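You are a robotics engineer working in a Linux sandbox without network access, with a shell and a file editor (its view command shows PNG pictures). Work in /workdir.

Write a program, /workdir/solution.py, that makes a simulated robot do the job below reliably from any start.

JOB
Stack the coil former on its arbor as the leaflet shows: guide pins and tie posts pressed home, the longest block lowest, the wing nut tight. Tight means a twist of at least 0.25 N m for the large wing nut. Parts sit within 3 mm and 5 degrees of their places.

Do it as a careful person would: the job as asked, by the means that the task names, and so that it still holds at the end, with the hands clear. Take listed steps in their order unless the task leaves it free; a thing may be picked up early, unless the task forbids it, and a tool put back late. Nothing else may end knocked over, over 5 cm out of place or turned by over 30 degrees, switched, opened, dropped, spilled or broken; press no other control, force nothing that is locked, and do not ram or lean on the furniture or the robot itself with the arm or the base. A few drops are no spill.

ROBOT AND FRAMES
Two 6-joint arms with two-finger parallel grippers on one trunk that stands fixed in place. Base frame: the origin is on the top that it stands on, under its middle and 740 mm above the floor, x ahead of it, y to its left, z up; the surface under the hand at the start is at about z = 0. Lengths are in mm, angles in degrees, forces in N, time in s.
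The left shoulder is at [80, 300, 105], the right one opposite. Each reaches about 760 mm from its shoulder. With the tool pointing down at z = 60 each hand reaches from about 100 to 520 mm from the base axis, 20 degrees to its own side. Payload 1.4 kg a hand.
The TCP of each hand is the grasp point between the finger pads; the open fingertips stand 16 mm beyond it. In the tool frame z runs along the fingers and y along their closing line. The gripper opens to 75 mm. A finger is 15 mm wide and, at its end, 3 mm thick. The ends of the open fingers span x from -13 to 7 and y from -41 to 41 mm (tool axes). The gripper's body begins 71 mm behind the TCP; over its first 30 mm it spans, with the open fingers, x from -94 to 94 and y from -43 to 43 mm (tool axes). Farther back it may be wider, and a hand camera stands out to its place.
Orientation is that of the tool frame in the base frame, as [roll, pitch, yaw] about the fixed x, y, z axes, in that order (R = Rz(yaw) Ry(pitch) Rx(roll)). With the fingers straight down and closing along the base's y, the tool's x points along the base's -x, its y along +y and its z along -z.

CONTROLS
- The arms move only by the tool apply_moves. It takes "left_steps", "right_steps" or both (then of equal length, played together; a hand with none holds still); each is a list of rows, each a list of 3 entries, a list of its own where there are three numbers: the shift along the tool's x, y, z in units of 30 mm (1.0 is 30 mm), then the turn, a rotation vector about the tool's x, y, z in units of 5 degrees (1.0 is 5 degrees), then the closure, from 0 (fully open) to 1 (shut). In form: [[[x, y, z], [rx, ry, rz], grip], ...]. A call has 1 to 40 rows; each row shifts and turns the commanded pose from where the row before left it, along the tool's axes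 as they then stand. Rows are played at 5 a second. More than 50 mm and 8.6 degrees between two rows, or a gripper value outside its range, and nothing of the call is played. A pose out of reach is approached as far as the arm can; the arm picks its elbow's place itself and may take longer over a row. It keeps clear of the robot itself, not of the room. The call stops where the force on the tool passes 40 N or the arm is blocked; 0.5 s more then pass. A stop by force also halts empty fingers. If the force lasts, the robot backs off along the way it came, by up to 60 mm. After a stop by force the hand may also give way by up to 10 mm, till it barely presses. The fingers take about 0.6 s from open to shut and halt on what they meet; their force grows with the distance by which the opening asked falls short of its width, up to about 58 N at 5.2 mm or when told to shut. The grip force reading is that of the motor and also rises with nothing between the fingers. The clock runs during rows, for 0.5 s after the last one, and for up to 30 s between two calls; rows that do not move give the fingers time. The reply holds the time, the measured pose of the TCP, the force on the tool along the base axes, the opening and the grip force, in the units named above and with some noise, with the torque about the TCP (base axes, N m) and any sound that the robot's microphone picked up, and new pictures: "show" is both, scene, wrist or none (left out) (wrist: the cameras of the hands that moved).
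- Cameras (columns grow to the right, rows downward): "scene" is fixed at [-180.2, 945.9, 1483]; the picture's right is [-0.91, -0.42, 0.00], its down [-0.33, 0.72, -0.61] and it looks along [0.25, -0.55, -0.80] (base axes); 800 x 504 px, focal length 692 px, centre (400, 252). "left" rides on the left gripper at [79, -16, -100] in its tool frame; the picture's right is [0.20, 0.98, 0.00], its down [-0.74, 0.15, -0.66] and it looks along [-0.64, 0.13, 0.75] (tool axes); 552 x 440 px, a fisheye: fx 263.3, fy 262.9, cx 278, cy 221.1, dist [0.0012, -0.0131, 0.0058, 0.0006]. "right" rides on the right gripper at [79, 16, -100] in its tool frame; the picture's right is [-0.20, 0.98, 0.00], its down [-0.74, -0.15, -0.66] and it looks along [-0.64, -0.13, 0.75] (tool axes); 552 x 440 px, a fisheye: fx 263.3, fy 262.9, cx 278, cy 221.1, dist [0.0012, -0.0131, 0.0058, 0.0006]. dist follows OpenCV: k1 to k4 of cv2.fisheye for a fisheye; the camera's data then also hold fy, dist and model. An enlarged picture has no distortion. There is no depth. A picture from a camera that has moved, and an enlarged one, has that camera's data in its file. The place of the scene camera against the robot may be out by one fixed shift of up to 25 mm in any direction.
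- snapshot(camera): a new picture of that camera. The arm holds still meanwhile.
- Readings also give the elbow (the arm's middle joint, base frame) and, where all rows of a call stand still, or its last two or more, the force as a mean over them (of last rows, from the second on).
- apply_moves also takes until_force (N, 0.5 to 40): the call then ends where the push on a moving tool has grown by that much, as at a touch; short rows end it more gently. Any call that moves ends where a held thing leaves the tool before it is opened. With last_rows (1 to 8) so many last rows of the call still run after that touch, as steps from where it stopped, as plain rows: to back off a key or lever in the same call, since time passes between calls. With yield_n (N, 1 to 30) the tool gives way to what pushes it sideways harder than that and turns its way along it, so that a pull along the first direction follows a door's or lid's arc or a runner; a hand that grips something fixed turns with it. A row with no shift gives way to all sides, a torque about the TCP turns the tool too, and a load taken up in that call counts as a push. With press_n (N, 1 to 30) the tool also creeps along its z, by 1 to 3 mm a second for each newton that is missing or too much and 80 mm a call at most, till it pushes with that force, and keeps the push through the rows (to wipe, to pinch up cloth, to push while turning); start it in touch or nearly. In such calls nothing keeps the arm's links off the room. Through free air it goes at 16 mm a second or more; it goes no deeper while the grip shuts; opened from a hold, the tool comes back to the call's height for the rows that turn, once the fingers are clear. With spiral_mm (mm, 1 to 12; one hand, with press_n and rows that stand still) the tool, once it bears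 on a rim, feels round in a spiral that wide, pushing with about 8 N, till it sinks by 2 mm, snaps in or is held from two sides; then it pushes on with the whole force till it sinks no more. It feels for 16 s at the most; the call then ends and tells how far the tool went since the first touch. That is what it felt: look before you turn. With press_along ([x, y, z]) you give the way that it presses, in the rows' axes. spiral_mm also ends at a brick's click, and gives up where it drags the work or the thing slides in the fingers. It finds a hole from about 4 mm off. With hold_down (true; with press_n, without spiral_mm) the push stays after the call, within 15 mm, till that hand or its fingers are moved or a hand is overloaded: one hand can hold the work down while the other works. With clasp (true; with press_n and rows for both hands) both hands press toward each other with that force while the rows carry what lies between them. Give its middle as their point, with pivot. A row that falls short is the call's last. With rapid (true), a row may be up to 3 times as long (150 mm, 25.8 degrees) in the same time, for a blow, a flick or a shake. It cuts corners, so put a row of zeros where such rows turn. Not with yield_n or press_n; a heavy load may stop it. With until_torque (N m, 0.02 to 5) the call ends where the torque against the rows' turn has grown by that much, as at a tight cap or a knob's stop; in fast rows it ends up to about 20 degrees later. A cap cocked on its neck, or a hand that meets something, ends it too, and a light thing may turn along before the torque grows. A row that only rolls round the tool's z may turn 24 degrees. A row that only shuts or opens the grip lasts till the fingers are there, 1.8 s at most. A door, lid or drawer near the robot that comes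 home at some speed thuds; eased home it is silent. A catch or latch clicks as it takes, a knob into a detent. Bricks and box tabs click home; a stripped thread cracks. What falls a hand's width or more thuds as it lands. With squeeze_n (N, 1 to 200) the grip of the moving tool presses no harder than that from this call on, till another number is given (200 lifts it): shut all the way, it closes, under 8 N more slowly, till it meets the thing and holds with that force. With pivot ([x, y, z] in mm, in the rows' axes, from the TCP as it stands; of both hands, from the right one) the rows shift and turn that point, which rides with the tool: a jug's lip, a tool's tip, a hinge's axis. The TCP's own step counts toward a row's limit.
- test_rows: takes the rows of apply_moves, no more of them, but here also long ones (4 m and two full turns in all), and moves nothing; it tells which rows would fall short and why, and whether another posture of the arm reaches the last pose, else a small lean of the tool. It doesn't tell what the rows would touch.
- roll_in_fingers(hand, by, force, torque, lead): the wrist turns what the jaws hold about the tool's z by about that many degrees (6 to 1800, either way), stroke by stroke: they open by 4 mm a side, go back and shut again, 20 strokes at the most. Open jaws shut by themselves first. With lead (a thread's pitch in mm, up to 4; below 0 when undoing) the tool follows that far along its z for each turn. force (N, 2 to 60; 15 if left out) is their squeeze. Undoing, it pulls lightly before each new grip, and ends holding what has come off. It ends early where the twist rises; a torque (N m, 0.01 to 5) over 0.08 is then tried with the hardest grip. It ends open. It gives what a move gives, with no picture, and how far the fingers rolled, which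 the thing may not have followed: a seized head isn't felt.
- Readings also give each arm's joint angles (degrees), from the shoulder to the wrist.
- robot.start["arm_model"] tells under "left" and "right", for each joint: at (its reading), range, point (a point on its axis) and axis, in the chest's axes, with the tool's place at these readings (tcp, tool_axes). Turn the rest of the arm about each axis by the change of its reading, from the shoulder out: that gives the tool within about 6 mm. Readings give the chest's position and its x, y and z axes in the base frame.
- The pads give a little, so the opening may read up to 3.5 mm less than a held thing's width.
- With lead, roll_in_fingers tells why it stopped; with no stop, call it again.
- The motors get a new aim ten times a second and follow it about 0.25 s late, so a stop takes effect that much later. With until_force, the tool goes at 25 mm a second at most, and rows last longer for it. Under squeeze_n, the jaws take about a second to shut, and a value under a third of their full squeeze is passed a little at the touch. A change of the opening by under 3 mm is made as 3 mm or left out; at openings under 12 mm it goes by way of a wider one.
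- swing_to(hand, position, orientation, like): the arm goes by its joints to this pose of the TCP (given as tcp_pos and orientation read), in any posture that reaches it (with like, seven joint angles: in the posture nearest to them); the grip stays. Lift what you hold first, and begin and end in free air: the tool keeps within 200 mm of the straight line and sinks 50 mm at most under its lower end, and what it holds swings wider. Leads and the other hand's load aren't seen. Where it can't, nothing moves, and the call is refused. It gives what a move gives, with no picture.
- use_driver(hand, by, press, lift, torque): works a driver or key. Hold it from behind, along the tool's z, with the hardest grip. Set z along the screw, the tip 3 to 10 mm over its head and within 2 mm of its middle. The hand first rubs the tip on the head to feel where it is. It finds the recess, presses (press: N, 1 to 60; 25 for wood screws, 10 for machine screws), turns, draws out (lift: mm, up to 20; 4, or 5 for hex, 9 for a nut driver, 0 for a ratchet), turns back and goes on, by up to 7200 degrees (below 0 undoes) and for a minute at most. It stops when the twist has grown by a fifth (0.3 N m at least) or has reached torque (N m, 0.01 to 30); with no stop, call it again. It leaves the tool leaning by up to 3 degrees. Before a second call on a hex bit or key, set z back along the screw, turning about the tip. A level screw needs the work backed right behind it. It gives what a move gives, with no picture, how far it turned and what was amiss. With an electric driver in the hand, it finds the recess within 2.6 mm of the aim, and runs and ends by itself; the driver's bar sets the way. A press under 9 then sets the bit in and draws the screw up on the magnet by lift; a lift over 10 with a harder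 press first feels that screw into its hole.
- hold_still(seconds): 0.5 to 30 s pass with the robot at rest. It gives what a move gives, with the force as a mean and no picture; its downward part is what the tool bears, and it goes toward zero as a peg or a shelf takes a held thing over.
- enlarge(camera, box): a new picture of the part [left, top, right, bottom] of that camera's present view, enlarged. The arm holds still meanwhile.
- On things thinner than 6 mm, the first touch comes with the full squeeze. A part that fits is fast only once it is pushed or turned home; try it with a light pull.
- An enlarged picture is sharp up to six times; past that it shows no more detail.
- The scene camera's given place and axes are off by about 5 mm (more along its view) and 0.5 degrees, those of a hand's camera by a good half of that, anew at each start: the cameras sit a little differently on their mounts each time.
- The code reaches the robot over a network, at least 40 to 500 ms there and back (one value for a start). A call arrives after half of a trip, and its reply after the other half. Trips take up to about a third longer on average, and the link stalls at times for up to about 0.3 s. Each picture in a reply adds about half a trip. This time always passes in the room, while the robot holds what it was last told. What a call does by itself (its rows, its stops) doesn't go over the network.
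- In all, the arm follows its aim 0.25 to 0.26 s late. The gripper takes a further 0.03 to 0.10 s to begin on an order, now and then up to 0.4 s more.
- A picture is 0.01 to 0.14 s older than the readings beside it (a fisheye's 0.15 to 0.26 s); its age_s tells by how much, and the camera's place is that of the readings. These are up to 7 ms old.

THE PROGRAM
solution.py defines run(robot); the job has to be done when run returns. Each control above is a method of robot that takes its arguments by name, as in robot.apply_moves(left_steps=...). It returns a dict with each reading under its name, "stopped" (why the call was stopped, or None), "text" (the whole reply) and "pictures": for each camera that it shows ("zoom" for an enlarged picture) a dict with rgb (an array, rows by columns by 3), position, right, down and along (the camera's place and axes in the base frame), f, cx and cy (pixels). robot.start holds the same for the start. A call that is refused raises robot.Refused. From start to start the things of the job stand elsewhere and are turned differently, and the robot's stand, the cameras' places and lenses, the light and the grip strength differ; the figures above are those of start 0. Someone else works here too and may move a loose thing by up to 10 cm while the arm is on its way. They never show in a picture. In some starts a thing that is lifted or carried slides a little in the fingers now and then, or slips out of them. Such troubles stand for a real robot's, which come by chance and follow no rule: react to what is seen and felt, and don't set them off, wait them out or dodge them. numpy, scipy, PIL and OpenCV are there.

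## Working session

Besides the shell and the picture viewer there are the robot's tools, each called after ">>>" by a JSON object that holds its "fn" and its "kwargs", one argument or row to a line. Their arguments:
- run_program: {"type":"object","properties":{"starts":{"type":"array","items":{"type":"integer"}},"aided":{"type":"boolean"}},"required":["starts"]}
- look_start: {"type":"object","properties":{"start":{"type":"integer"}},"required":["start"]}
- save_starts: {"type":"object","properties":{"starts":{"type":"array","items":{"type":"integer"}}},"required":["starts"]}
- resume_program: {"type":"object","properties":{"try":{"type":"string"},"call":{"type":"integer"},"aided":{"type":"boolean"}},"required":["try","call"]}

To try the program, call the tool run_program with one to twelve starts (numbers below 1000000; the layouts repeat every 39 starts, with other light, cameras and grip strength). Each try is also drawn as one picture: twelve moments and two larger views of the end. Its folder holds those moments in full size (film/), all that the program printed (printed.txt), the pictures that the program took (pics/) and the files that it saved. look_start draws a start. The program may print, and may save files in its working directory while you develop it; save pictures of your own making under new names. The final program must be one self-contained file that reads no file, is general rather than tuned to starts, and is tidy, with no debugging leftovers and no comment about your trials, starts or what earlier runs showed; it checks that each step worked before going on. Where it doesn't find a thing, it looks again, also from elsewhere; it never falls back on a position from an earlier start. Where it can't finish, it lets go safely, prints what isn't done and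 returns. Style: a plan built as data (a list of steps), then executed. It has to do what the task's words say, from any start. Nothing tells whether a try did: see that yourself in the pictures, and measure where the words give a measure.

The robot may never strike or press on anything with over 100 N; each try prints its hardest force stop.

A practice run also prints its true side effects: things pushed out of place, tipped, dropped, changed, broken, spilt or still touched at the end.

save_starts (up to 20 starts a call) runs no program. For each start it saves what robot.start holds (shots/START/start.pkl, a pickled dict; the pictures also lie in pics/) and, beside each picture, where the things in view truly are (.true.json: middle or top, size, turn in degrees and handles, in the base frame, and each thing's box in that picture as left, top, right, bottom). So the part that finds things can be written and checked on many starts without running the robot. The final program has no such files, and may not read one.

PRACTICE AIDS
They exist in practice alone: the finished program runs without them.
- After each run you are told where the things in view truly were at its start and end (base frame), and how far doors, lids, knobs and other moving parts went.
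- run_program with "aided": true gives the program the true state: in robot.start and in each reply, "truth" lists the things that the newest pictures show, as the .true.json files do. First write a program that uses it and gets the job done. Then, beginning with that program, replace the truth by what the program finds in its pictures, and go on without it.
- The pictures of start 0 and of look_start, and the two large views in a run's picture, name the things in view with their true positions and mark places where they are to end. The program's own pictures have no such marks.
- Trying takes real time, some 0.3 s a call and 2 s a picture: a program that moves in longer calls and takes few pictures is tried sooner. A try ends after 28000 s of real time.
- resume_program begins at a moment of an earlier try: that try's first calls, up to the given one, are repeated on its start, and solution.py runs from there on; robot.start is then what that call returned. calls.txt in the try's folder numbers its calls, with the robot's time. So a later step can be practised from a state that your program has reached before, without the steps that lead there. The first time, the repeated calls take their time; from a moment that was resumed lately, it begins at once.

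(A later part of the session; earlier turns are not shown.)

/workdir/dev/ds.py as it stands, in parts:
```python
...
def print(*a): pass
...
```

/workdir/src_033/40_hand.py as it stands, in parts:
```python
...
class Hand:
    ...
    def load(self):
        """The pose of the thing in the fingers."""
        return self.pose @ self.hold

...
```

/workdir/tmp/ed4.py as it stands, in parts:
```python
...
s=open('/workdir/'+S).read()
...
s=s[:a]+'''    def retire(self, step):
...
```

>>> {"fn": "run_program", "kwargs": {
  "starts": [549,553,556,558,559,560,562,564,568,570,571,574]
}}

```text
start 549: the program ran to its end; ended at 1976 s after 793 calls; force stops 0; side effects: none; picture: runs/033_start549/film.png
truly, at the start (base frame, mm): cheek plate middle [245.0, 207.0, 17.0], turned 13.0 degrees; red former block middle [448.0, -602.0, 6.0], turned 96.0 degrees; cheek plate middle [265.0, 122.0, 17.0], turned 13.0 degrees; yellow former block middle [488.0, -194.0, 6.0], turned -28.0 degrees; cheek plate middle [285.0, 36.0, 17.0], turned 13.0 degrees; green former block middle [599.0, -527.0, 6.0], turned 117.0 degrees; cheek plate middle [381.0, 239.0, 17.0], turned 13.0 degrees; blue former block middle [334.0, -429.0, 6.0], turned -142.0 degrees; cheek plate middle [401.0, 154.0, 17.0], turned 13.0 degrees; white former block middle [293.0, -288.0, 6.0], turned -121.0 degrees; cheek plate middle [421.0, 69.0, 17.0], turned 13.0 degrees; guide pin middle [445.0, -298.0, 59.0], turned -91.0 degrees; guide pin middle [495.0, -299.0, 59.0], turned -91.0 degrees; brass tie post middle [235.0, -48.0, 7.0], turned 168.0 degrees; brass tie post middle [509.0, -360.0, 7.0], turned -160.0 degrees; large wing nut middle [209.0, -366.0, 11.0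], turned -91.0 degrees
truly, at the end (base frame, mm): cheek plate middle [385.0, -135.0, 118.0], turned -95.0 degrees; red former block middle [385.0, -135.0, 59.0], turned -94.0 degrees; cheek plate middle [385.0, -135.0, 50.0], turned -93.0 degrees; yellow former block middle [385.0, -135.0, 76.0], turned -94.0 degrees; cheek plate middle [385.0, -135.0, 67.0], turned 86.0 degrees; cheek plate middle [385.0, -135.0, 135.0], turned -96.0 degrees; blue former block middle [385.0, -135.0, 110.0], turned -95.0 degrees; cheek plate middle [385.0, -135.0, 101.0], turned 86.0 degrees; white former block middle [385.0, -135.0, 127.0], turned -95.0 degrees; cheek plate middle [385.0, -135.0, 84.0], turned 86.0 degrees; guide pin middle [383.0, -155.0, 92.0], turned -62.0 degrees; guide pin middle [386.0, -115.0, 92.0], turned 132.0 degrees; brass tie post middle [381.0, -205.0, 58.0], turned -85.0 degrees; brass tie post middle [389.0, -65.0, 58.0], turned -58.0 degrees; large wing nut middle [385.0, -135.0, 156.0], turned 137.0 degrees; ribbed plate rest middle [333.0, 138.0, 7.0], turned -77.0 degrees
Setback: the right arm was stopped: stopped in row 6 (right hand): the held thing left the tool; the commanded pose is now the measured one.
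Setback: the part does not lie where it can be gripped.
Setback: the guide pin is no longer where it was.
Setback: the guide pin is no longer where it was.
Setback: the guide pin is no longer where it was.
Setback: the right arm was stopped: stopped in row 7 (right hand): the held thing left the tool; the commanded pose is now the measured one.
Setback: the left arm cannot reach so far.
Setback: the left arm was stopped: out of reach.
Setback: the left arm did not get where it was sent.
Setback: the fingers did not close well on the tie post.
Setback: the fingers did not close well on the tie post.
Setback: the tie post lies otherwise than it did.
The coil former is stacked and its nut is tight.

start 553: the program ran to its end; ended at 1306 s after 598 calls; force stops 0; side effects: none; picture: runs/033_start553/film.png
truly, at the start (base frame, mm): cheek plate middle [223.0, 259.0, 17.0], turned 10.0 degrees; red former block middle [496.0, -431.0, 6.0], turned 107.0 degrees; cheek plate middle [239.0, 173.0, 17.0], turned 10.0 degrees; yellow former block middle [176.0, -229.0, 6.0], turned 130.0 degrees; cheek plate middle [255.0, 87.0, 17.0], turned 10.0 degrees; green former block middle [151.0, -376.0, 6.0], turned -37.0 degrees; cheek plate middle [361.0, 285.0, 17.0], turned 10.0 degrees; blue former block middle [236.0, -527.0, 6.0], turned 39.0 degrees; cheek plate middle [377.0, 198.0, 17.0], turned 10.0 degrees; white former block middle [350.0, -438.0, 6.0], turned -43.0 degrees; cheek plate middle [392.0, 112.0, 17.0], turned 10.0 degrees; guide pin middle [433.0, -220.0, 59.0], turned -113.0 degrees; guide pin middle [478.0, -240.0, 59.0], turned -113.0 degrees; brass tie post middle [363.0, -306.0, 7.0], turned 180.0 degrees; brass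 tie post middle [231.0, -20.0, 7.0], turned 25.0 degrees; large wing nut middle [471.0, -145.0, 11.0], turned -38.0 degrees
truly, at the end (base frame, mm): cheek plate middle [385.0, -85.0, 135.0], turned -94.0 degrees; red former block middle [385.0, -85.0, 59.0], turned -93.0 degrees; cheek plate middle [385.0, -85.0, 84.0], turned -93.0 degrees; cheek plate middle [385.0, -85.0, 50.0], turned -93.0 degrees; green former block middle [385.0, -85.0, 93.0], turned -94.0 degrees; cheek plate middle [385.0, -85.0, 118.0], turned -94.0 degrees; blue former block middle [385.0, -85.0, 110.0], turned -94.0 degrees; cheek plate middle [385.0, -85.0, 101.0], turned -94.0 degrees; white former block middle [385.0, -85.0, 127.0], turned 86.0 degrees; cheek plate middle [385.0, -85.0, 67.0], turned -93.0 degrees; guide pin middle [384.0, -105.0, 92.0], turned -48.0 degrees; brass tie post middle [389.0, -15.0, 58.0], turned 83.0 degrees; brass tie post middle [381.0, -155.0, 58.0], turned -84.0 degrees; large wing nut middle [385.0, -85.0, 156.0], turned 119.0 degrees; ribbed plate rest middle [308.0, 186.0, 7.0], turned -80.0 degrees; post block middle [280.0, -140.0, 8.0], turned -90.0 degrees
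The coil former is stacked and its nut is tight.

start 556: the program ran to its end; ended at 1541 s after 558 calls; force stops 0; side effects: none; picture: runs/033_start556/film.png
truly, at the start (base frame, mm): cheek plate middle [340.0, 479.0, 17.0], turned -24.0 degrees; red former block middle [586.0, -325.0, 6.0], turned 129.0 degrees; cheek plate middle [304.0, 399.0, 17.0], turned -24.0 degrees; yellow former block middle [289.0, 139.0, 6.0], turned -132.0 degrees; cheek plate middle [268.0, 319.0, 17.0], turned -24.0 degrees; green former block middle [449.0, -123.0, 6.0], turned 28.0 degrees; cheek plate middle [468.0, 422.0, 17.0], turned -24.0 degrees; blue former block middle [265.0, -300.0, 6.0], turned 85.0 degrees; cheek plate middle [432.0, 342.0, 17.0], turned -24.0 degrees; white former block middle [256.0, -194.0, 6.0], turned 42.0 degrees; cheek plate middle [396.0, 262.0, 17.0], turned -24.0 degrees; guide pin middle [305.0, -112.0, 59.0], turned -90.0 degrees; guide pin middle [355.0, -111.0, 59.0], turned -90.0 degrees; brass tie post middle [321.0, -8.0, 7.0], turned -122.0 degrees; brass tie post middle [212.0, -330.0, 7.0], turned 84.0 degrees; large wing nut middle [482.0, 12.0, 11.0], turned 13.0 degrees
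truly, at the end (base frame, mm): cheek plate middle [385.0, 65.0, 67.0], turned -93.0 degrees; red former block middle [385.0, 65.0, 59.0], turned -93.0 degrees; cheek plate middle [385.0, 65.0, 50.0], turned -93.0 degrees; yellow former block middle [385.0, 65.0, 76.0], turned 87.0 degrees; cheek plate middle [385.0, 65.0, 118.0], turned -93.0 degrees; green former block middle [385.0, 65.0, 93.0], turned 87.0 degrees; cheek plate middle [385.0, 65.0, 135.0], turned -94.0 degrees; blue former block middle [385.0, 65.0, 110.0], turned 87.0 degrees; cheek plate middle [385.0, 65.0, 101.0], turned -93.0 degrees; white former block middle [385.0, 65.0, 127.0], turned 86.0 degrees; cheek plate middle [385.0, 65.0, 84.0], turned -93.0 degrees; guide pin middle [384.0, 45.0, 92.0], turned -3.0 degrees; guide pin middle [386.0, 85.0, 92.0], turned -139.0 degrees; brass tie post middle [389.0, 135.0, 58.0], turned 101.0 degrees; brass tie post middle [381.0, -5.0, 58.0], turned -91.0 degrees; large wing nut middle [385.0, 65.0, 156.0], turned -104.0 degrees
Setback: the guide pin lies otherwise than it did.
The coil former is stacked and its nut is tight.

start 558: the program ran to its end; ended at 1554 s after 600 calls; force stops 0; side effects: none; picture: runs/033_start558/film.png
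truly, at the start (base frame, mm): cheek plate middle [261.0, 375.0, 17.0], turned 12.0 degrees; red former block middle [420.0, -423.0, 6.0], turned 166.0 degrees; cheek plate middle [279.0, 289.0, 17.0], turned 12.0 degrees; yellow former block middle [472.0, -293.0, 6.0], turned 81.0 degrees; cheek plate middle [297.0, 203.0, 17.0], turned 12.0 degrees; green former block middle [455.0, -127.0, 6.0], turned 128.0 degrees; cheek plate middle [398.0, 404.0, 17.0], turned 12.0 degrees; blue former block middle [210.0, -171.0, 6.0], turned 130.0 degrees; cheek plate middle [416.0, 318.0, 17.0], turned 12.0 degrees; white former block middle [317.0, -232.0, 6.0], turned 153.0 degrees; cheek plate middle [434.0, 232.0, 17.0], turned 12.0 degrees; guide pin middle [318.0, -155.0, 59.0], turned -67.0 degrees; guide pin middle [364.0, -135.0, 59.0], turned -67.0 degrees; brass tie post middle [329.0, 65.0, 6.0], turned -138.0 degrees; brass tie post middle [219.0, -8.0, 7.0], turned -92.0 degrees; large wing nut middle [468.0, 92.0, 11.0], turned -37.0 degrees
truly, at the end (base frame, mm): cheek plate middle [385.0, 15.0, 135.0], turned -93.0 degrees; red former block middle [385.0, 15.0, 59.0], turned -93.0 degrees; cheek plate middle [385.0, 15.0, 118.0], turned -94.0 degrees; yellow former block middle [385.0, 15.0, 76.0], turned 86.0 degrees; cheek plate middle [385.0, 15.0, 50.0], turned -93.0 degrees; green former block middle [385.0, 15.0, 93.0], turned -93.0 degrees; cheek plate middle [385.0, 15.0, 67.0], turned -94.0 degrees; blue former block middle [385.0, 15.0, 110.0], turned 87.0 degrees; cheek plate middle [385.0, 15.0, 101.0], turned -94.0 degrees; white former block middle [385.0, 15.0, 127.0], turned -94.0 degrees; cheek plate middle [385.0, 15.0, 84.0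], turned -94.0 degrees; guide pin middle [384.0, -5.0, 92.0], turned 12.0 degrees; guide pin middle [386.0, 35.0, 92.0], turned -123.0 degrees; brass tie post middle [381.0, -55.0, 58.0], turned -89.0 degrees; brass tie post middle [389.0, 85.0, 58.0], turned 97.0 degrees; large wing nut middle [385.0, 15.0, 156.0], turned -74.0 degrees
Setback: the plate is no longer where it was.
The coil former is stacked and its nut is tight.

start 559: the program ran to its end; ended at 1441 s after 620 calls; force stops 0; side effects: none; picture: runs/033_start559/film.png
truly, at the start (base frame, mm): cheek plate middle [205.0, 337.0, 17.0], turned -1.0 degrees; red former block middle [266.0, -448.0, 6.0], turned 67.0 degrees; cheek plate middle [203.0, 249.0, 17.0], turned -1.0 degrees; yellow former block middle [382.0, 15.0, 6.0], turned -178.0 degrees; cheek plate middle [201.0, 161.0, 17.0], turned -1.0 degrees; green former block middle [373.0, -441.0, 6.0], turned 43.0 degrees; cheek plate middle [345.0, 334.0, 17.0], turned -1.0 degrees; blue former block middle [138.0, -441.0, 6.0], turned 166.0 degrees; cheek plate middle [343.0, 246.0, 17.0], turned -1.0 degrees; white former block middle [256.0, -328.0, 6.0], turned -81.0 degrees; cheek plate middle [341.0, 158.0, 17.0], turned -1.0 degrees; guide pin middle [324.0, -224.0, 59.0], turned -124.0 degrees; guide pin middle [366.0, -252.0, 59.0], turned -124.0 degrees; brass tie post middle [126.0, 71.0, 7.0], turned 98.0 degrees; large wing nut middle [63.0, 121.0, 11.0], turned 13.0 degrees; pin block middle [346.0, -238.0, 15.0], turned -124.0 degrees
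truly, at the end (base frame, mm): cheek plate middle [285.0, -35.0, 135.0], turned -93.0 degrees; red former block middle [285.0, -35.0, 59.0], turned -93.0 degrees; cheek plate middle [285.0, -35.0, 118.0], turned -93.0 degrees; yellow former block middle [285.0, -35.0, 76.0], turned -93.0 degrees; cheek plate middle [285.0, -35.0, 84.0], turned -93.0 degrees; green former block middle [285.0, -35.0, 93.0], turned 87.0 degrees; cheek plate middle [285.0, -35.0, 101.0], turned -93.0 degrees; blue former block middle [285.0, -35.0, 110.0], turned -93.0 degrees; cheek plate middle [285.0, -35.0, 67.0], turned -93.0 degrees; white former block middle [285.0, -35.0, 127.0], turned -93.0 degrees; cheek plate middle [285.0, -35.0, 50.0], turned -93.0 degrees; guide pin middle [284.0, -55.0, 92.0], turned -123.0 degrees; brass tie post middle [289.0, 35.0, 58.0], turned 108.0 degrees; brass tie post middle [281.0, -105.0, 58.0], turned -93.0 degrees; large wing nut middle [285.0, -35.0, 156.0], turned -157.0 degrees; ribbed plate rest middle [273.0, 248.0, 7.0], turned -91.0 degrees
Setback: the blue block is no longer where it was.
Setback: the left arm was stopped: out of reach.
Setback: the left arm was stopped: out of reach.
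Setback: the right arm was stopped: stopped in row 7 (right hand): the held thing left the tool; the commanded pose is now the measured one.
The coil former is stacked and its nut is tight.

start 560: the program ran to its end; ended at 1574 s after 609 calls; force stops 0; side effects: none; picture: runs/033_start560/film.png
truly, at the start (base frame, mm): cheek plate middle [328.0, 450.0, 17.0], turned 8.0 degrees; red former block middle [538.0, -234.0, 6.0], turned -38.0 degrees; cheek plate middle [340.0, 363.0, 17.0], turned 8.0 degrees; yellow former block middle [451.0, -374.0, 6.0], turned -83.0 degrees; cheek plate middle [353.0, 276.0, 17.0], turned 8.0 degrees; green former block middle [444.0, -145.0, 6.0], turned -102.0 degrees; cheek plate middle [466.0, 470.0, 17.0], turned 8.0 degrees; blue former block middle [164.0, -236.0, 6.0], turned -52.0 degrees; cheek plate middle [479.0, 383.0, 17.0], turned 8.0 degrees; white former block middle [195.0, 47.0, 6.0], turned -110.0 degrees; cheek plate middle [491.0, 296.0, 17.0], turned 8.0 degrees; guide pin middle [314.0, -158.0, 59.0], turned -68.0 degrees; guide pin middle [360.0, -138.0, 59.0], turned -68.0 degrees; brass tie post middle [480.0, -32.0, 7.0], turned 63.0 degrees; brass tie post middle [290.0, 184.0, 7.0], turned -53.0 degrees; large wing nut middle [248.0, 124.0, 11.0], turned -169.0 degrees
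truly, at the end (base frame, mm): cheek plate middle [385.0, 65.0, 84.0], turned -95.0 degrees; red former block middle [385.0, 65.0, 59.0], turned 85.0 degrees; cheek plate middle [385.0, 65.0, 67.0], turned -95.0 degrees; yellow former block middle [385.0, 65.0, 76.0], turned 85.0 degrees; cheek plate middle [385.0, 65.0, 50.0], turned -93.0 degrees; green former block middle [385.0, 65.0, 93.0], turned -95.0 degrees; cheek plate middle [385.0, 65.0, 135.0], turned -97.0 degrees; blue former block middle [385.0, 65.0, 110.0], turned 84.0 degrees; cheek plate middle [385.0, 65.0, 118.0], turned -97.0 degrees; white former block middle [385.0, 65.0, 127.0], turned -97.0 degrees; cheek plate middle [385.0, 65.0, 101.0], turned -96.0 degrees; guide pin middle [383.0, 45.0, 92.0], turned 11.0 degrees; guide pin middle [387.0, 85.0, 92.0], turned -124.0 degrees; brass tie post middle [389.0, 135.0, 58.0], turned -93.0 degrees; brass tie post middle [381.0, -5.0, 58.0], turned -38.0 degrees; large wing nut middle [385.0, 65.0, 156.0], turned -55.0 degrees
Setback: the tie post is no longer where it was.
Setback: the wing nut sits too high.
The coil former is stacked and its nut is tight.

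start 562: the program ran to its end; ended at 1650 s after 632 calls; force stops 0; side effects: none; picture: runs/033_start562/film.png
truly, at the start (base frame, mm): cheek plate middle [345.0, 313.0, 17.0], turned -4.0 degrees; red former block middle [529.0, -426.0, 6.0], turned 85.0 degrees; cheek plate middle [339.0, 226.0, 17.0], turned -4.0 degrees; yellow former block middle [324.0, -331.0, 6.0], turned 141.0 degrees; cheek plate middle [333.0, 138.0, 17.0], turned -4.0 degrees; green former block middle [367.0, -480.0, 6.0], turned -113.0 degrees; cheek plate middle [484.0, 304.0, 17.0], turned -4.0 degrees; blue former block middle [213.0, -201.0, 6.0], turned 58.0 degrees; cheek plate middle [478.0, 217.0, 17.0], turned -4.0 degrees; white former block middle [325.0, -219.0, 6.0], turned -29.0 degrees; cheek plate middle [473.0, 129.0, 17.0], turned -4.0 degrees; guide pin middle [407.0, -207.0, 59.0], turned -89.0 degrees; guide pin middle [457.0, -206.0, 59.0], turned -89.0 degrees; brass tie post middle [438.0, -45.0, 7.0], turned -78.0 degrees; brass tie post middle [570.0, -236.0, 7.0], turned 180.0 degrees; large wing nut middle [213.0, 136.0, 11.0], turned 42.0 degrees
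truly, at the end (base frame, mm): cheek plate middle [385.0, -35.0, 50.0], turned -92.0 degrees; red former block middle [385.0, -35.0, 59.0], turned 87.0 degrees; cheek plate middle [385.0, -35.0, 67.0], turned -93.0 degrees; yellow former block middle [385.0, -35.0, 76.0], turned -93.0 degrees; cheek plate middle [385.0, -35.0, 118.0], turned -92.0 degrees; green former block middle [385.0, -35.0, 93.0], turned 87.0 degrees; cheek plate middle [385.0, -35.0, 84.0], turned -93.0 degrees; blue former block middle [385.0, -35.0, 110.0], turned 87.0 degrees; cheek plate middle [385.0, -35.0, 101.0], turned -93.0 degrees; white former block middle [385.0, -35.0, 127.0], turned 88.0 degrees; cheek plate middle [385.0, -35.0, 135.0], turned -92.0 degrees; guide pin middle [384.0, -55.0, 92.0], turned -78.0 degrees; brass tie post middle [381.0, -105.0, 58.0], turned -109.0 degrees; large wing nut middle [385.0, -35.0, 156.0], turned -1.0 degrees; ribbed plate rest middle [409.0, 221.0, 7.0], turned -94.0 degrees; pin block middle [435.0, -207.0, 15.0], turned -89.0 degrees
Setback: the red block is no longer where it was.
Setback: the right arm did not get where it was sent.
Setback: the right arm cannot reach so far.
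Setback: the right arm cannot reach so far.
Setback: the left arm did not get where it was sent.
The coil former is stacked and its nut is tight.

start 564: the program ran to its end; ended at 1434 s after 633 calls; force stops 0; side effects: none; picture: runs/033_start564/film.png
truly, at the start (base frame, mm): cheek plate middle [244.0, 339.0, 17.0], turned 20.0 degrees; red former block middle [572.0, -262.0, 6.0], turned 149.0 degrees; cheek plate middle [273.0, 256.0, 17.0], turned 20.0 degrees; yellow former block middle [208.0, 40.0, 6.0], turned 73.0 degrees; cheek plate middle [303.0, 173.0, 17.0], turned 20.0 degrees; green former block middle [486.0, -105.0, 6.0], turned 168.0 degrees; cheek plate middle [376.0, 385.0, 17.0], turned 20.0 degrees; blue former block middle [205.0, -357.0, 6.0], turned -176.0 degrees; cheek plate middle [405.0, 303.0, 17.0], turned 20.0 degrees; white former block middle [453.0, -334.0, 6.0], turned -8.0 degrees; cheek plate middle [435.0, 220.0, 17.0], turned 20.0 degrees; guide pin middle [347.0, -175.0, 59.0], turned -86.0 degrees; guide pin middle [397.0, -171.0, 59.0], turned -86.0 degrees; brass tie post middle [189.0, -259.0, 7.0], turned 9.0 degrees; brass tie post middle [452.0, 23.0, 7.0], turned 106.0 degrees; large wing nut middle [157.0, -122.0, 11.0], turned -55.0 degrees
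truly, at the end (base frame, mm): cheek plate middle [385.0, -35.0, 135.0], turned -95.0 degrees; red former block middle [385.0, -35.0, 59.0], turned -94.0 degrees; cheek plate middle [385.0, -35.0, 50.0], turned -93.0 degrees; yellow former block middle [385.0, -35.0, 76.0], turned 87.0 degrees; cheek plate middle [385.0, -35.0, 67.0], turned -93.0 degrees; green former block middle [385.0, -35.0, 93.0], turned 87.0 degrees; cheek plate middle [385.0, -35.0, 84.0], turned -93.0 degrees; blue former block middle [385.0, -35.0, 110.0], turned 87.0 degrees; cheek plate middle [385.0, -35.0, 101.0], turned -93.0 degrees; white former block middle [385.0, -35.0, 127.0], turned 86.0 degrees; cheek plate middle [385.0, -35.0, 118.0], turned -93.0 degrees; guide pin middle [384.0, -55.0, 93.0], turned -78.0 degrees; brass tie post middle [389.0, 35.0, 58.0], turned 71.0 degrees; brass tie post middle [381.0, -105.0, 58.0], turned -96.0 degrees; large wing nut middle [385.0, -35.0, 156.0], turned 136.0 degrees; ribbed plate rest middle [339.0, 279.0, 7.0], turned -70.0 degrees
Setback: the plate does not go on.
Setback: the left arm did not get where it was sent.
Setback: the wing nut does not show on the arbor.
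The coil former is stacked and its nut is tight.

start 568: the program ran to its end; ended at 1605 s after 615 calls; force stops 0; side effects: none; picture: runs/033_start568/film.png
truly, at the start (base frame, mm): cheek plate middle [233.0, 253.0, 17.0], turned 5.0 degrees; red former block middle [498.0, -439.0, 6.0], turned -129.0 degrees; cheek plate middle [240.0, 166.0, 17.0], turned 5.0 degrees; yellow former block middle [276.0, -362.0, 6.0], turned -160.0 degrees; cheek plate middle [248.0, 78.0, 17.0], turned 5.0 degrees; green former block middle [476.0, -143.0, 6.0], turned 43.0 degrees; cheek plate middle [373.0, 265.0, 17.0], turned 5.0 degrees; blue former block middle [254.0, -474.0, 6.0], turned -129.0 degrees; cheek plate middle [380.0, 177.0, 17.0], turned 5.0 degrees; white former block middle [168.0, -106.0, 6.0], turned 72.0 degrees; cheek plate middle [387.0, 90.0, 17.0], turned 5.0 degrees; guide pin middle [445.0, -239.0, 59.0], turned -112.0 degrees; guide pin middle [491.0, -258.0, 59.0], turned -112.0 degrees; brass tie post middle [527.0, -8.0, 7.0], turned 80.0 degrees; brass tie post middle [539.0, -66.0, 7.0], turned 42.0 degrees; large wing nut middle [473.0, -25.0, 11.0], turned -1.0 degrees
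truly, at the end (base frame, mm): cheek plate middle [385.0, -85.0, 135.0], turned -93.0 degrees; red former block middle [385.0, -85.0, 59.0], turned -93.0 degrees; cheek plate middle [385.0, -85.0, 84.0], turned -94.0 degrees; yellow former block middle [385.0, -85.0, 76.0], turned 86.0 degrees; cheek plate middle [385.0, -85.0, 50.0], turned -93.0 degrees; green former block middle [385.0, -85.0, 93.0], turned 86.0 degrees; cheek plate middle [385.0, -85.0, 118.0], turned -92.0 degrees; blue former block middle [385.0, -85.0, 110.0], turned 87.0 degrees; cheek plate middle [385.0, -85.0, 101.0], turned -94.0 degrees; white former block middle [385.0, -85.0, 127.0], turned 87.0 degrees; cheek plate middle [385.0, -85.0, 67.0], turned -93.0 degrees; guide pin middle [384.0, -105.0, 92.0], turned -48.0 degrees; brass tie post middle [381.0, -155.0, 58.0], turned -92.0 degrees; brass tie post middle [389.0, -15.0, 58.0], turned 98.0 degrees; large wing nut middle [385.0, -85.0, 156.0], turned 127.0 degrees; ribbed plate rest middle [310.0, 171.0, 7.0], turned -85.0 degrees
Setback: the left arm did not get where it was sent.
The coil former is stacked and its nut is tight.

start 570: the program ran to its end; ended at 1605 s after 662 calls; force stops 0; side effects: none; picture: runs/033_start570/film.png
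truly, at the start (base frame, mm): cheek plate middle [306.0, 558.0, 17.0], turned 4.0 degrees; red former block middle [518.0, -144.0, 6.0], turned 73.0 degrees; cheek plate middle [313.0, 471.0, 17.0], turned 4.0 degrees; yellow former block middle [421.0, -283.0, 6.0], turned 163.0 degrees; cheek plate middle [320.0, 384.0, 17.0], turned 4.0 degrees; green former block middle [131.0, 51.0, 6.0], turned 27.0 degrees; cheek plate middle [445.0, 569.0, 17.0], turned 4.0 degrees; blue former block middle [212.0, -70.0, 6.0], turned -19.0 degrees; cheek plate middle [452.0, 482.0, 17.0], turned 4.0 degrees; white former block middle [389.0, -185.0, 6.0], turned -169.0 degrees; guide pin middle [399.0, -28.0, 59.0], turned -103.0 degrees; guide pin middle [448.0, -39.0, 59.0], turned -103.0 degrees; brass tie post middle [335.0, 159.0, 7.0], turned 123.0 degrees; brass tie post middle [141.0, 385.0, 7.0], turned 15.0 degrees; large wing nut middle [295.0, -85.0, 11.0], turned -76.0 degrees; ribbed plate rest middle [382.0, 476.0, 7.0], turned -86.0 degrees
truly, at the end (base frame, mm): cheek plate middle [385.0, 165.0, 84.0], turned -93.0 degrees; red former block middle [385.0, 165.0, 59.0], turned 87.0 degrees; cheek plate middle [385.0, 165.0, 67.0], turned -93.0 degrees; yellow former block middle [385.0, 165.0, 76.0], turned -93.0 degrees; cheek plate middle [385.0, 165.0, 50.0], turned -93.0 degrees; green former block middle [385.0, 165.0, 93.0], turned 87.0 degrees; cheek plate middle [385.0, 165.0, 135.0], turned -94.0 degrees; blue former block middle [385.0, 165.0, 110.0], turned -92.0 degrees; cheek plate middle [385.0, 165.0, 118.0], turned -94.0 degrees; white former block middle [385.0, 165.0, 127.0], turned 86.0 degrees; cheek plate middle [385.0, 165.0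, 101.0], turned -93.0 degrees; guide pin middle [384.0, 145.0, 92.0], turned -48.0 degrees; guide pin middle [386.0, 185.0, 92.0], turned -65.0 degrees; brass tie post middle [381.0, 95.0, 58.0], turned -10.0 degrees; large wing nut middle [385.0, 165.0, 156.0], turned 113.0 degrees; ribbed plate rest middle [383.0, 476.0, 7.0], turned -86.0 degrees
Setback: the right arm was stopped: stopped in row 5 (right hand): the arm was blocked; the commanded pose is now the measured one.
Setback: the tie post lies otherwise than it did.
Setback: the left arm was stopped: out of reach.
Setback: the left arm cannot reach so far.
The coil former is stacked and its nut is tight.

start 571: the program ran to its end; ended at 1804 s after 704 calls; force stops 0; side effects: none; picture: runs/033_start571/film.png
truly, at the start (base frame, mm): cheek plate middle [233.0, 318.0, 17.0], turned -1.0 degrees; red former block middle [508.0, -472.0, 6.0], turned -176.0 degrees; cheek plate middle [232.0, 230.0, 17.0], turned -1.0 degrees; yellow former block middle [387.0, -336.0, 6.0], turned 75.0 degrees; cheek plate middle [231.0, 142.0, 17.0], turned -1.0 degrees; green former block middle [196.0, -264.0, 6.0], turned 109.0 degrees; cheek plate middle [373.0, 316.0, 17.0], turned -1.0 degrees; blue former block middle [205.0, -441.0, 6.0], turned -10.0 degrees; cheek plate middle [372.0, 228.0, 17.0], turned -1.0 degrees; white former block middle [612.0, -362.0, 6.0], turned 134.0 degrees; cheek plate middle [370.0, 140.0, 17.0], turned -1.0 degrees; guide pin middle [300.0, -213.0, 59.0], turned -103.0 degrees; guide pin middle [349.0, -225.0, 59.0], turned -103.0 degrees; brass tie post middle [160.0, -91.0, 7.0], turned -132.0 degrees; brass tie post middle [273.0, 46.0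, 7.0], turned -40.0 degrees; large wing nut middle [185.0, 20.0, 11.0], turned -59.0 degrees
truly, at the end (base frame, mm): cheek plate middle [385.0, -35.0, 135.0], turned -93.0 degrees; red former block middle [385.0, -35.0, 59.0], turned -92.0 degrees; cheek plate middle [385.0, -35.0, 118.0], turned -93.0 degrees; yellow former block middle [385.0, -35.0, 76.0], turned 86.0 degrees; cheek plate middle [385.0, -35.0, 50.0], turned -93.0 degrees; green former block middle [385.0, -35.0, 93.0], turned -93.0 degrees; cheek plate middle [385.0, -35.0, 84.0], turned -94.0 degrees; blue former block middle [385.0, -35.0, 110.0], turned 87.0 degrees; cheek plate middle [385.0, -35.0, 101.0], turned -93.0 degrees; white former block middle [385.0, -35.0, 127.0], turned -93.0 degrees; cheek plate middle [385.0, -35.0, 67.0], turned -94.0 degrees; guide pin middle [384.0, -55.0, 92.0], turned -48.0 degrees; guide pin middle [386.0, -15.0, 92.0], turned -97.0 degrees; brass tie post middle [381.0, -105.0, 58.0], turned -88.0 degrees; brass tie post middle [389.0, 35.0, 58.0], turned 77.0 degrees; large wing nut middle [385.0, -35.0, 156.0], turned -20.0 degrees
Setback: the guide pin does not snap in.
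Setback: the plate does not go on.
Setback: the white block is no longer where it was.
Setback: the wing nut does not show on the arbor.
The coil former is stacked and its nut is tight.

start 574: the program ran to its end; ended at 1755 s after 720 calls; force stops 0; side effects: none; picture: runs/033_start574/film.png
truly, at the start (base frame, mm): cheek plate middle [241.0, 355.0, 17.0], turned -2.0 degrees; red former block middle [500.0, -353.0, 6.0], turned 174.0 degrees; cheek plate middle [239.0, 268.0, 17.0], turned -2.0 degrees; yellow former block middle [175.0, 22.0, 6.0], turned 59.0 degrees; cheek plate middle [236.0, 180.0, 17.0], turned -2.0 degrees; green former block middle [286.0, -418.0, 6.0], turned 19.0 degrees; cheek plate middle [381.0, 351.0, 17.0], turned -2.0 degrees; blue former block middle [173.0, -237.0, 6.0], turned -62.0 degrees; cheek plate middle [378.0, 263.0, 17.0], turned -2.0 degrees; white former block middle [450.0, -448.0, 6.0], turned -32.0 degrees; cheek plate middle [376.0, 176.0, 17.0], turned -2.0 degrees; guide pin middle [381.0, -232.0, 59.0], turned -118.0 degrees; guide pin middle [424.0, -253.0, 59.0], turned -123.0 degrees; brass tie post middle [300.0, -252.0, 7.0], turned -107.0 degrees; brass tie post middle [367.0, -349.0, 7.0], turned 112.0 degrees; large wing nut middle [306.0, 30.0, 11.0], turned 123.0 degrees
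truly, at the end (base frame, mm): cheek plate middle [385.0, -35.0, 135.0], turned 89.0 degrees; red former block middle [385.0, -35.0, 59.0], turned -92.0 degrees; cheek plate middle [385.0, -35.0, 118.0], turned -91.0 degrees; yellow former block middle [385.0, -35.0, 76.0], turned 88.0 degrees; cheek plate middle [385.0, -35.0, 101.0], turned -92.0 degrees; green former block middle [385.0, -35.0, 93.0], turned 88.0 degrees; cheek plate middle [385.0, -35.0, 67.0], turned -92.0 degrees; blue former block middle [385.0, -35.0, 110.0], turned -91.0 degrees; cheek plate middle [385.0, -35.0, 50.0], turned -93.0 degrees; white former block middle [385.0, -35.0, 127.0], turned 89.0 degrees; cheek plate middle [385.0, -35.0, 84.0], turned -92.0 degrees; guide pin middle [384.0, -55.0, 92.0], turned -2.0 degrees; brass tie post middle [389.0, 35.0, 58.0], turned 94.0 degrees; brass tie post middle [381.0, -105.0, 58.0], turned -110.0 degrees; large wing nut middle [385.0, -35.0, 156.0], turned 14.0 degrees; ribbed plate rest middle [309.0, 266.0, 7.0], turned -92.0 degrees
Setback: the blue block is no longer where it was.
Setback: the right arm did not get where it was sent.
Setback: the tie post lies otherwise than it did.
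Setback: the tie post lies otherwise than it did.
The coil former is stacked and its nut is tight.
```

```bash
cd /workdir; ls runs/033_start564 runs/033_start564/film; head -c 1500 runs/033_start564/calls.txt; grep -c . runs/033_start564/calls.txt; grep -il "pop" runs/033_*/calls.txt
```

```text
runs/033_start564:
calls.txt
film
film.png
pics
printed.txt
solution.py

runs/033_start564/film:
00_0s.png
01_44s.png
02_91s.png
03_154s.png
04_235s.png
05_345s.png
06_483s.png
07_667s.png
08_878s.png
09_1092s.png
10_1278s.png
11_1434s.png
1 0.8 s swing_to
2 1.7 s swing_to
3 4.5 s apply_moves
4 7.6 s apply_moves
5 7.7 s snapshot
6 12.6 s apply_moves
7 12.6 s snapshot
8 21.0 s apply_moves
9 21.0 s snapshot
10 24.7 s apply_moves
11 24.7 s snapshot
12 30.1 s apply_moves
13 30.1 s snapshot
14 35.8 s apply_moves
15 35.8 s snapshot
16 43.7 s apply_moves
17 43.8 s snapshot
18 48.2 s apply_moves
19 51.7 s apply_moves
20 51.8 s snapshot
21 60.1 s apply_moves
22 60.2 s snapshot
23 64.3 s apply_moves
24 64.4 s snapshot
25 70.1 s apply_moves
26 70.1 s snapshot
27 73.0 s apply_moves
28 73.0 s snapshot
29 76.8 s apply_moves
30 76.8 s snapshot
31 82.8 s apply_moves
32 82.8 s snapshot
33 90.8 s apply_moves
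34 90.9 s snapshot
35 91.2 s enlarge
36 91.6 s enlarge
37 91.8 s enlarge
38 92.7 s enlarge
39 93.4 s enlarge
40 94.3 s enlarge
41 95.1 s enlarge
42 97.0 s enlarge
43 98.8 s enlarge
44 101.9 s apply_moves
45 102.0 s snapshot
46 103.3 s enlarge
47 106.7 s apply_moves
48 109.7 s apply_moves
49 109.7 s snapshot
50 114.1 s apply_moves
51 114.2 s snapshot
52 117.5 s apply_moves
53 120.4 s apply_moves
54 120.4 s snapshot
55 121.1 s enlarge
56 124.6 s apply_moves
57 124.6 s snapshot
58 128.5 s apply_moves
59 134.3 s apply_moves
60 134.3 s snapshot
61 137.6 s apply_moves
62 137.7 s snapshot
63 138.1 s enlarge
64 144.8 s apply_moves
65 148.9 s apply_moves
66 149.0 s enlarge
67 152.1 s apply_moves
68 153.7 s apply_moves
69 155.1 s apply_moves
70 157.4 s apply_moves
71 157.6 s enlarge
72 160.6 s apply_moves
73 164.2 s apply_moves
74 164633
```

View /workdir/runs/033_start560/film.png

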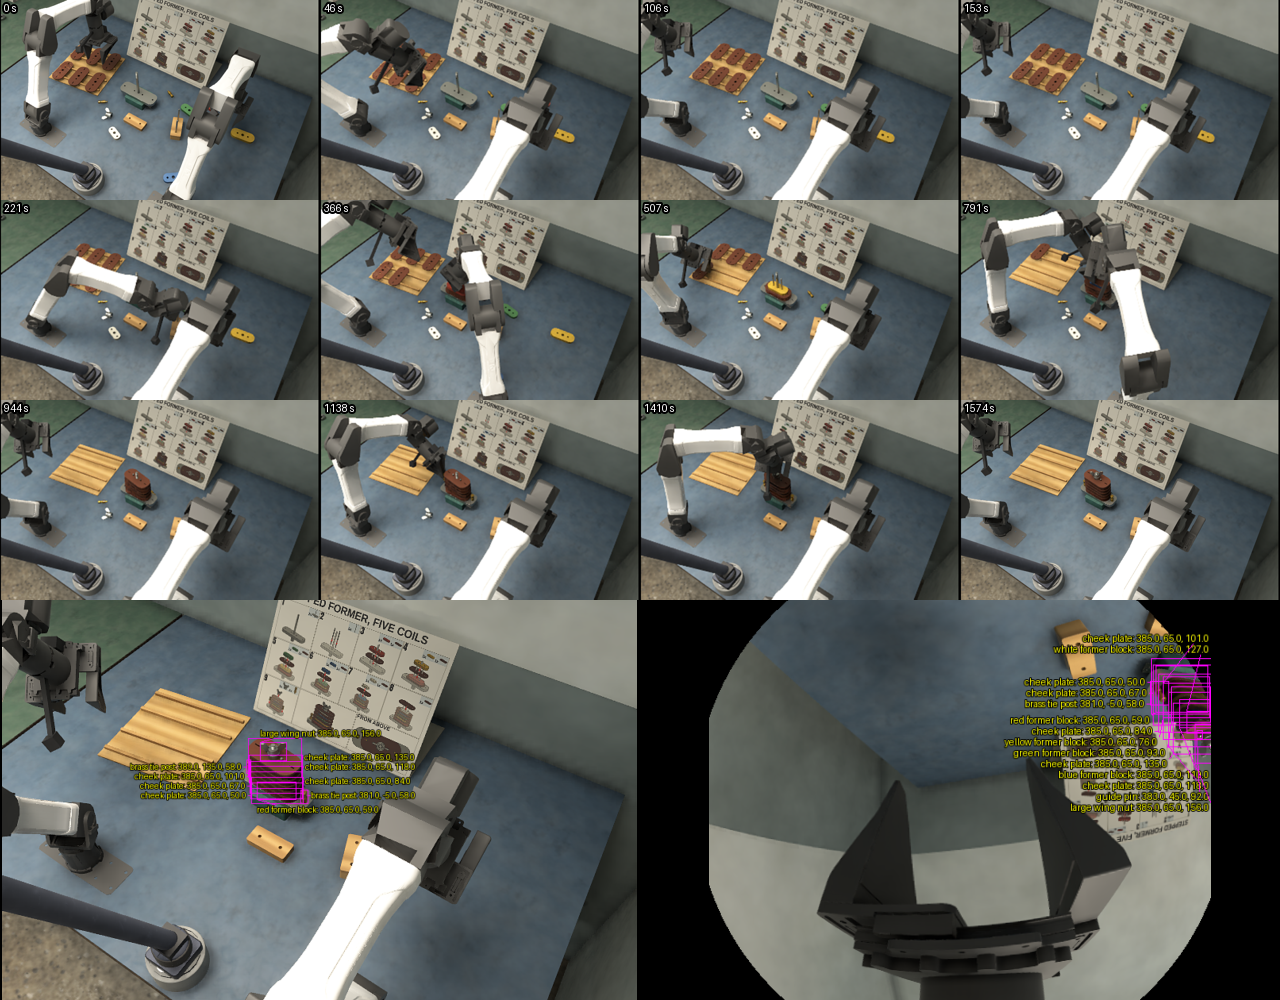

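```bash
cd /workdir; python - <<'E'
import glob,json,collections
c=collections.Counter();n=collections.Counter();ex={}
for f in glob.glob('shots/*/pics/*.true.json'):
    d=json.load(open(f));n[len(d['things'])]+=1
    for t in d['things']: c[t['name']]+=1;ex[t['name']]=t
    keys=list(d)
print(c,sorted(n.items()),keys)
for k,v in ex.items(): print(k,v)
print({k:v for k,v in d.items() if k!='things'})
E
ls start0 start0/pics
```

```text
Counter({'cheek plate': 684, 'guide pin': 228, 'brass tie post': 222, 'red former block': 114, 'yellow former block': 114, 'green former block': 114, 'white former block': 114, 'large wing nut': 114, 'blue former block': 111, 'pin block': 6, 'ribbed plate rest': 3}) [(16, 114)] ['time_s', 'things']
cheek plate {'name': 'cheek plate', 'centre': [395.0, 165.0, 17.0], 'size': [116.0, 56.0, 5.0], 'yaw': -24.0, 'tilt': 0, 'foot_top_z': [14.0, 19.0], 'box': [95, 43, 187, 176]}
red former block {'name': 'red former block', 'centre': [574.0, -348.0, 6.0], 'size': [100.0, 44.0, 12.0], 'yaw': 178.0, 'tilt': 0, 'foot_top_z': [0.0, 12.0]}
yellow former block {'name': 'yellow former block', 'centre': [479.0, -79.0, 6.0], 'size': [90.0, 40.0, 12.0], 'yaw': -63.0, 'tilt': 0, 'foot_top_z': [0.0, 12.0], 'box': [-6, 150, 31, 197]}
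green former block {'name': 'green former block', 'centre': [473.0, -173.0, 6.0], 'size': [80.0, 36.0, 12.0], 'yaw': -172.0, 'tilt': 0, 'foot_top_z': [0.0, 12.0], 'box': [-18, 155, -1, 194]}
blue former block {'name': 'blue former block', 'centre': [214.0, -262.0, 6.0], 'size': [70.0, 32.0, 12.0], 'yaw': -20.0, 'tilt': 0, 'foot_top_z': [0.0, 12.0]}
white former block {'name': 'white former block', 'centre': [349.0, -382.0, 6.0], 'size': [60.0, 28.0, 12.0], 'yaw': 92.0, 'tilt': 0, 'foot_top_z': [0.0, 12.0]}
guide pin {'name': 'guide pin', 'centre': [408.0, -247.0, 59.0], 'size': [6.0, 6.0, 108.0], 'yaw': -61.0, 'tilt': 4, 'foot_top_z': [5.0, 113.0]}
brass tie post {'name': 'brass tie post', 'centre': [511.0, 64.0, 7.0], 'size': [13.0, 13.0, 40.0], 'yaw': 37.0, 'tilt': 90, 'foot_top_z': [0.0, 13.0], 'box': [68, 188, 94, 216]}
large wing nut {'name': 'large wing nut', 'centre': [273.0, 60.0, 11.0], 'size': [50.0, 25.0, 36.0], 'yaw': 71.0, 'tilt': 91, 'foot_top_z': [-10.0, 33.0], 'box': [17, -36, 95, 46]}
ribbed plate rest {'name': 'ribbed plate rest', 'centre': [346.0, 266.0, 7.0], 'size': [260.0, 250.0, 14.0], 'yaw': -87.0, 'tilt': 0, 'foot_top_z': [0.0, 14.0], 'box': [50, -50, 519, 219]}
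pin block {'name': 'pin block', 'centre': [346.0, -238.0, 15.0], 'size': [40.0, 85.0, 30.0], 'yaw': -124.0, 'tilt': 0, 'foot_top_z': [0.0, 30.0]}
{'time_s': 0.0}
start0:
pics

start0/pics:
000_left.json
000_left.png
000_right.json
000_right.png
000_scene.json
000_scene.png
```

View /workdir/start0/pics/000_scene.png

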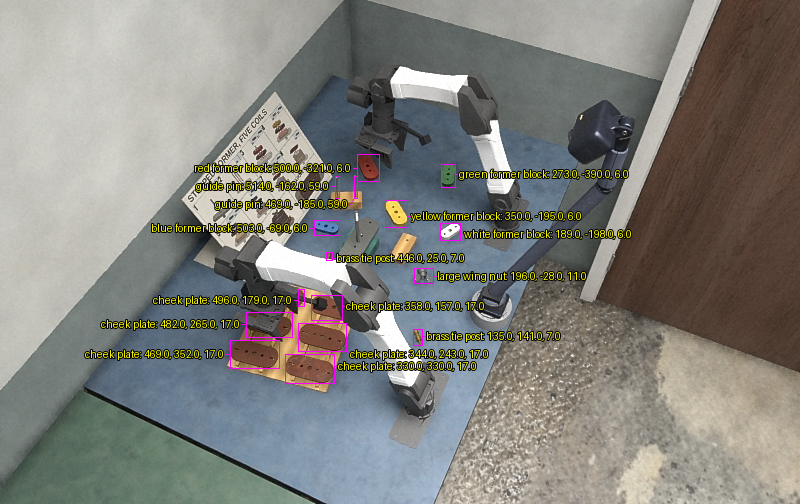

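```bash
cd /workdir; python - <<'E'
import glob,cv2,sys,os,numpy as np
sys.path.insert(0,'dev')
ims=[]
for d in sorted(glob.glob('runs/033_*')):
    fs=sorted(glob.glob(d+'/pics/*.png'),key=lambda f:int(os.path.basename(f).split('_')[0]))
    im=cv2.imread(fs[-1]);im=cv2.resize(im,(400,400));cv2.putText(im,d[-3:],(5,22),0,0.7,(0,255,255),2);ims.append(im)
cv2.imwrite('tmp/s.png',np.vstack([np.hstack(ims[i:i+4]) for i in (0,4,8)]))
ims=[]
for d in sorted(glob.glob('runs/033_*')):
    im=cv2.imread(d+'/film.png')[600:,:637];im=cv2.resize(im,(510,320));cv2.putText(im,d[-3:],(5,22),0,0.7,(0,255,255),2);ims.append(im)
cv2.imwrite('tmp/s2.png',np.vstack([np.hstack(ims[i:i+3]) for i in (0,3,6,9)]))
E
```

```text
(no output)
```

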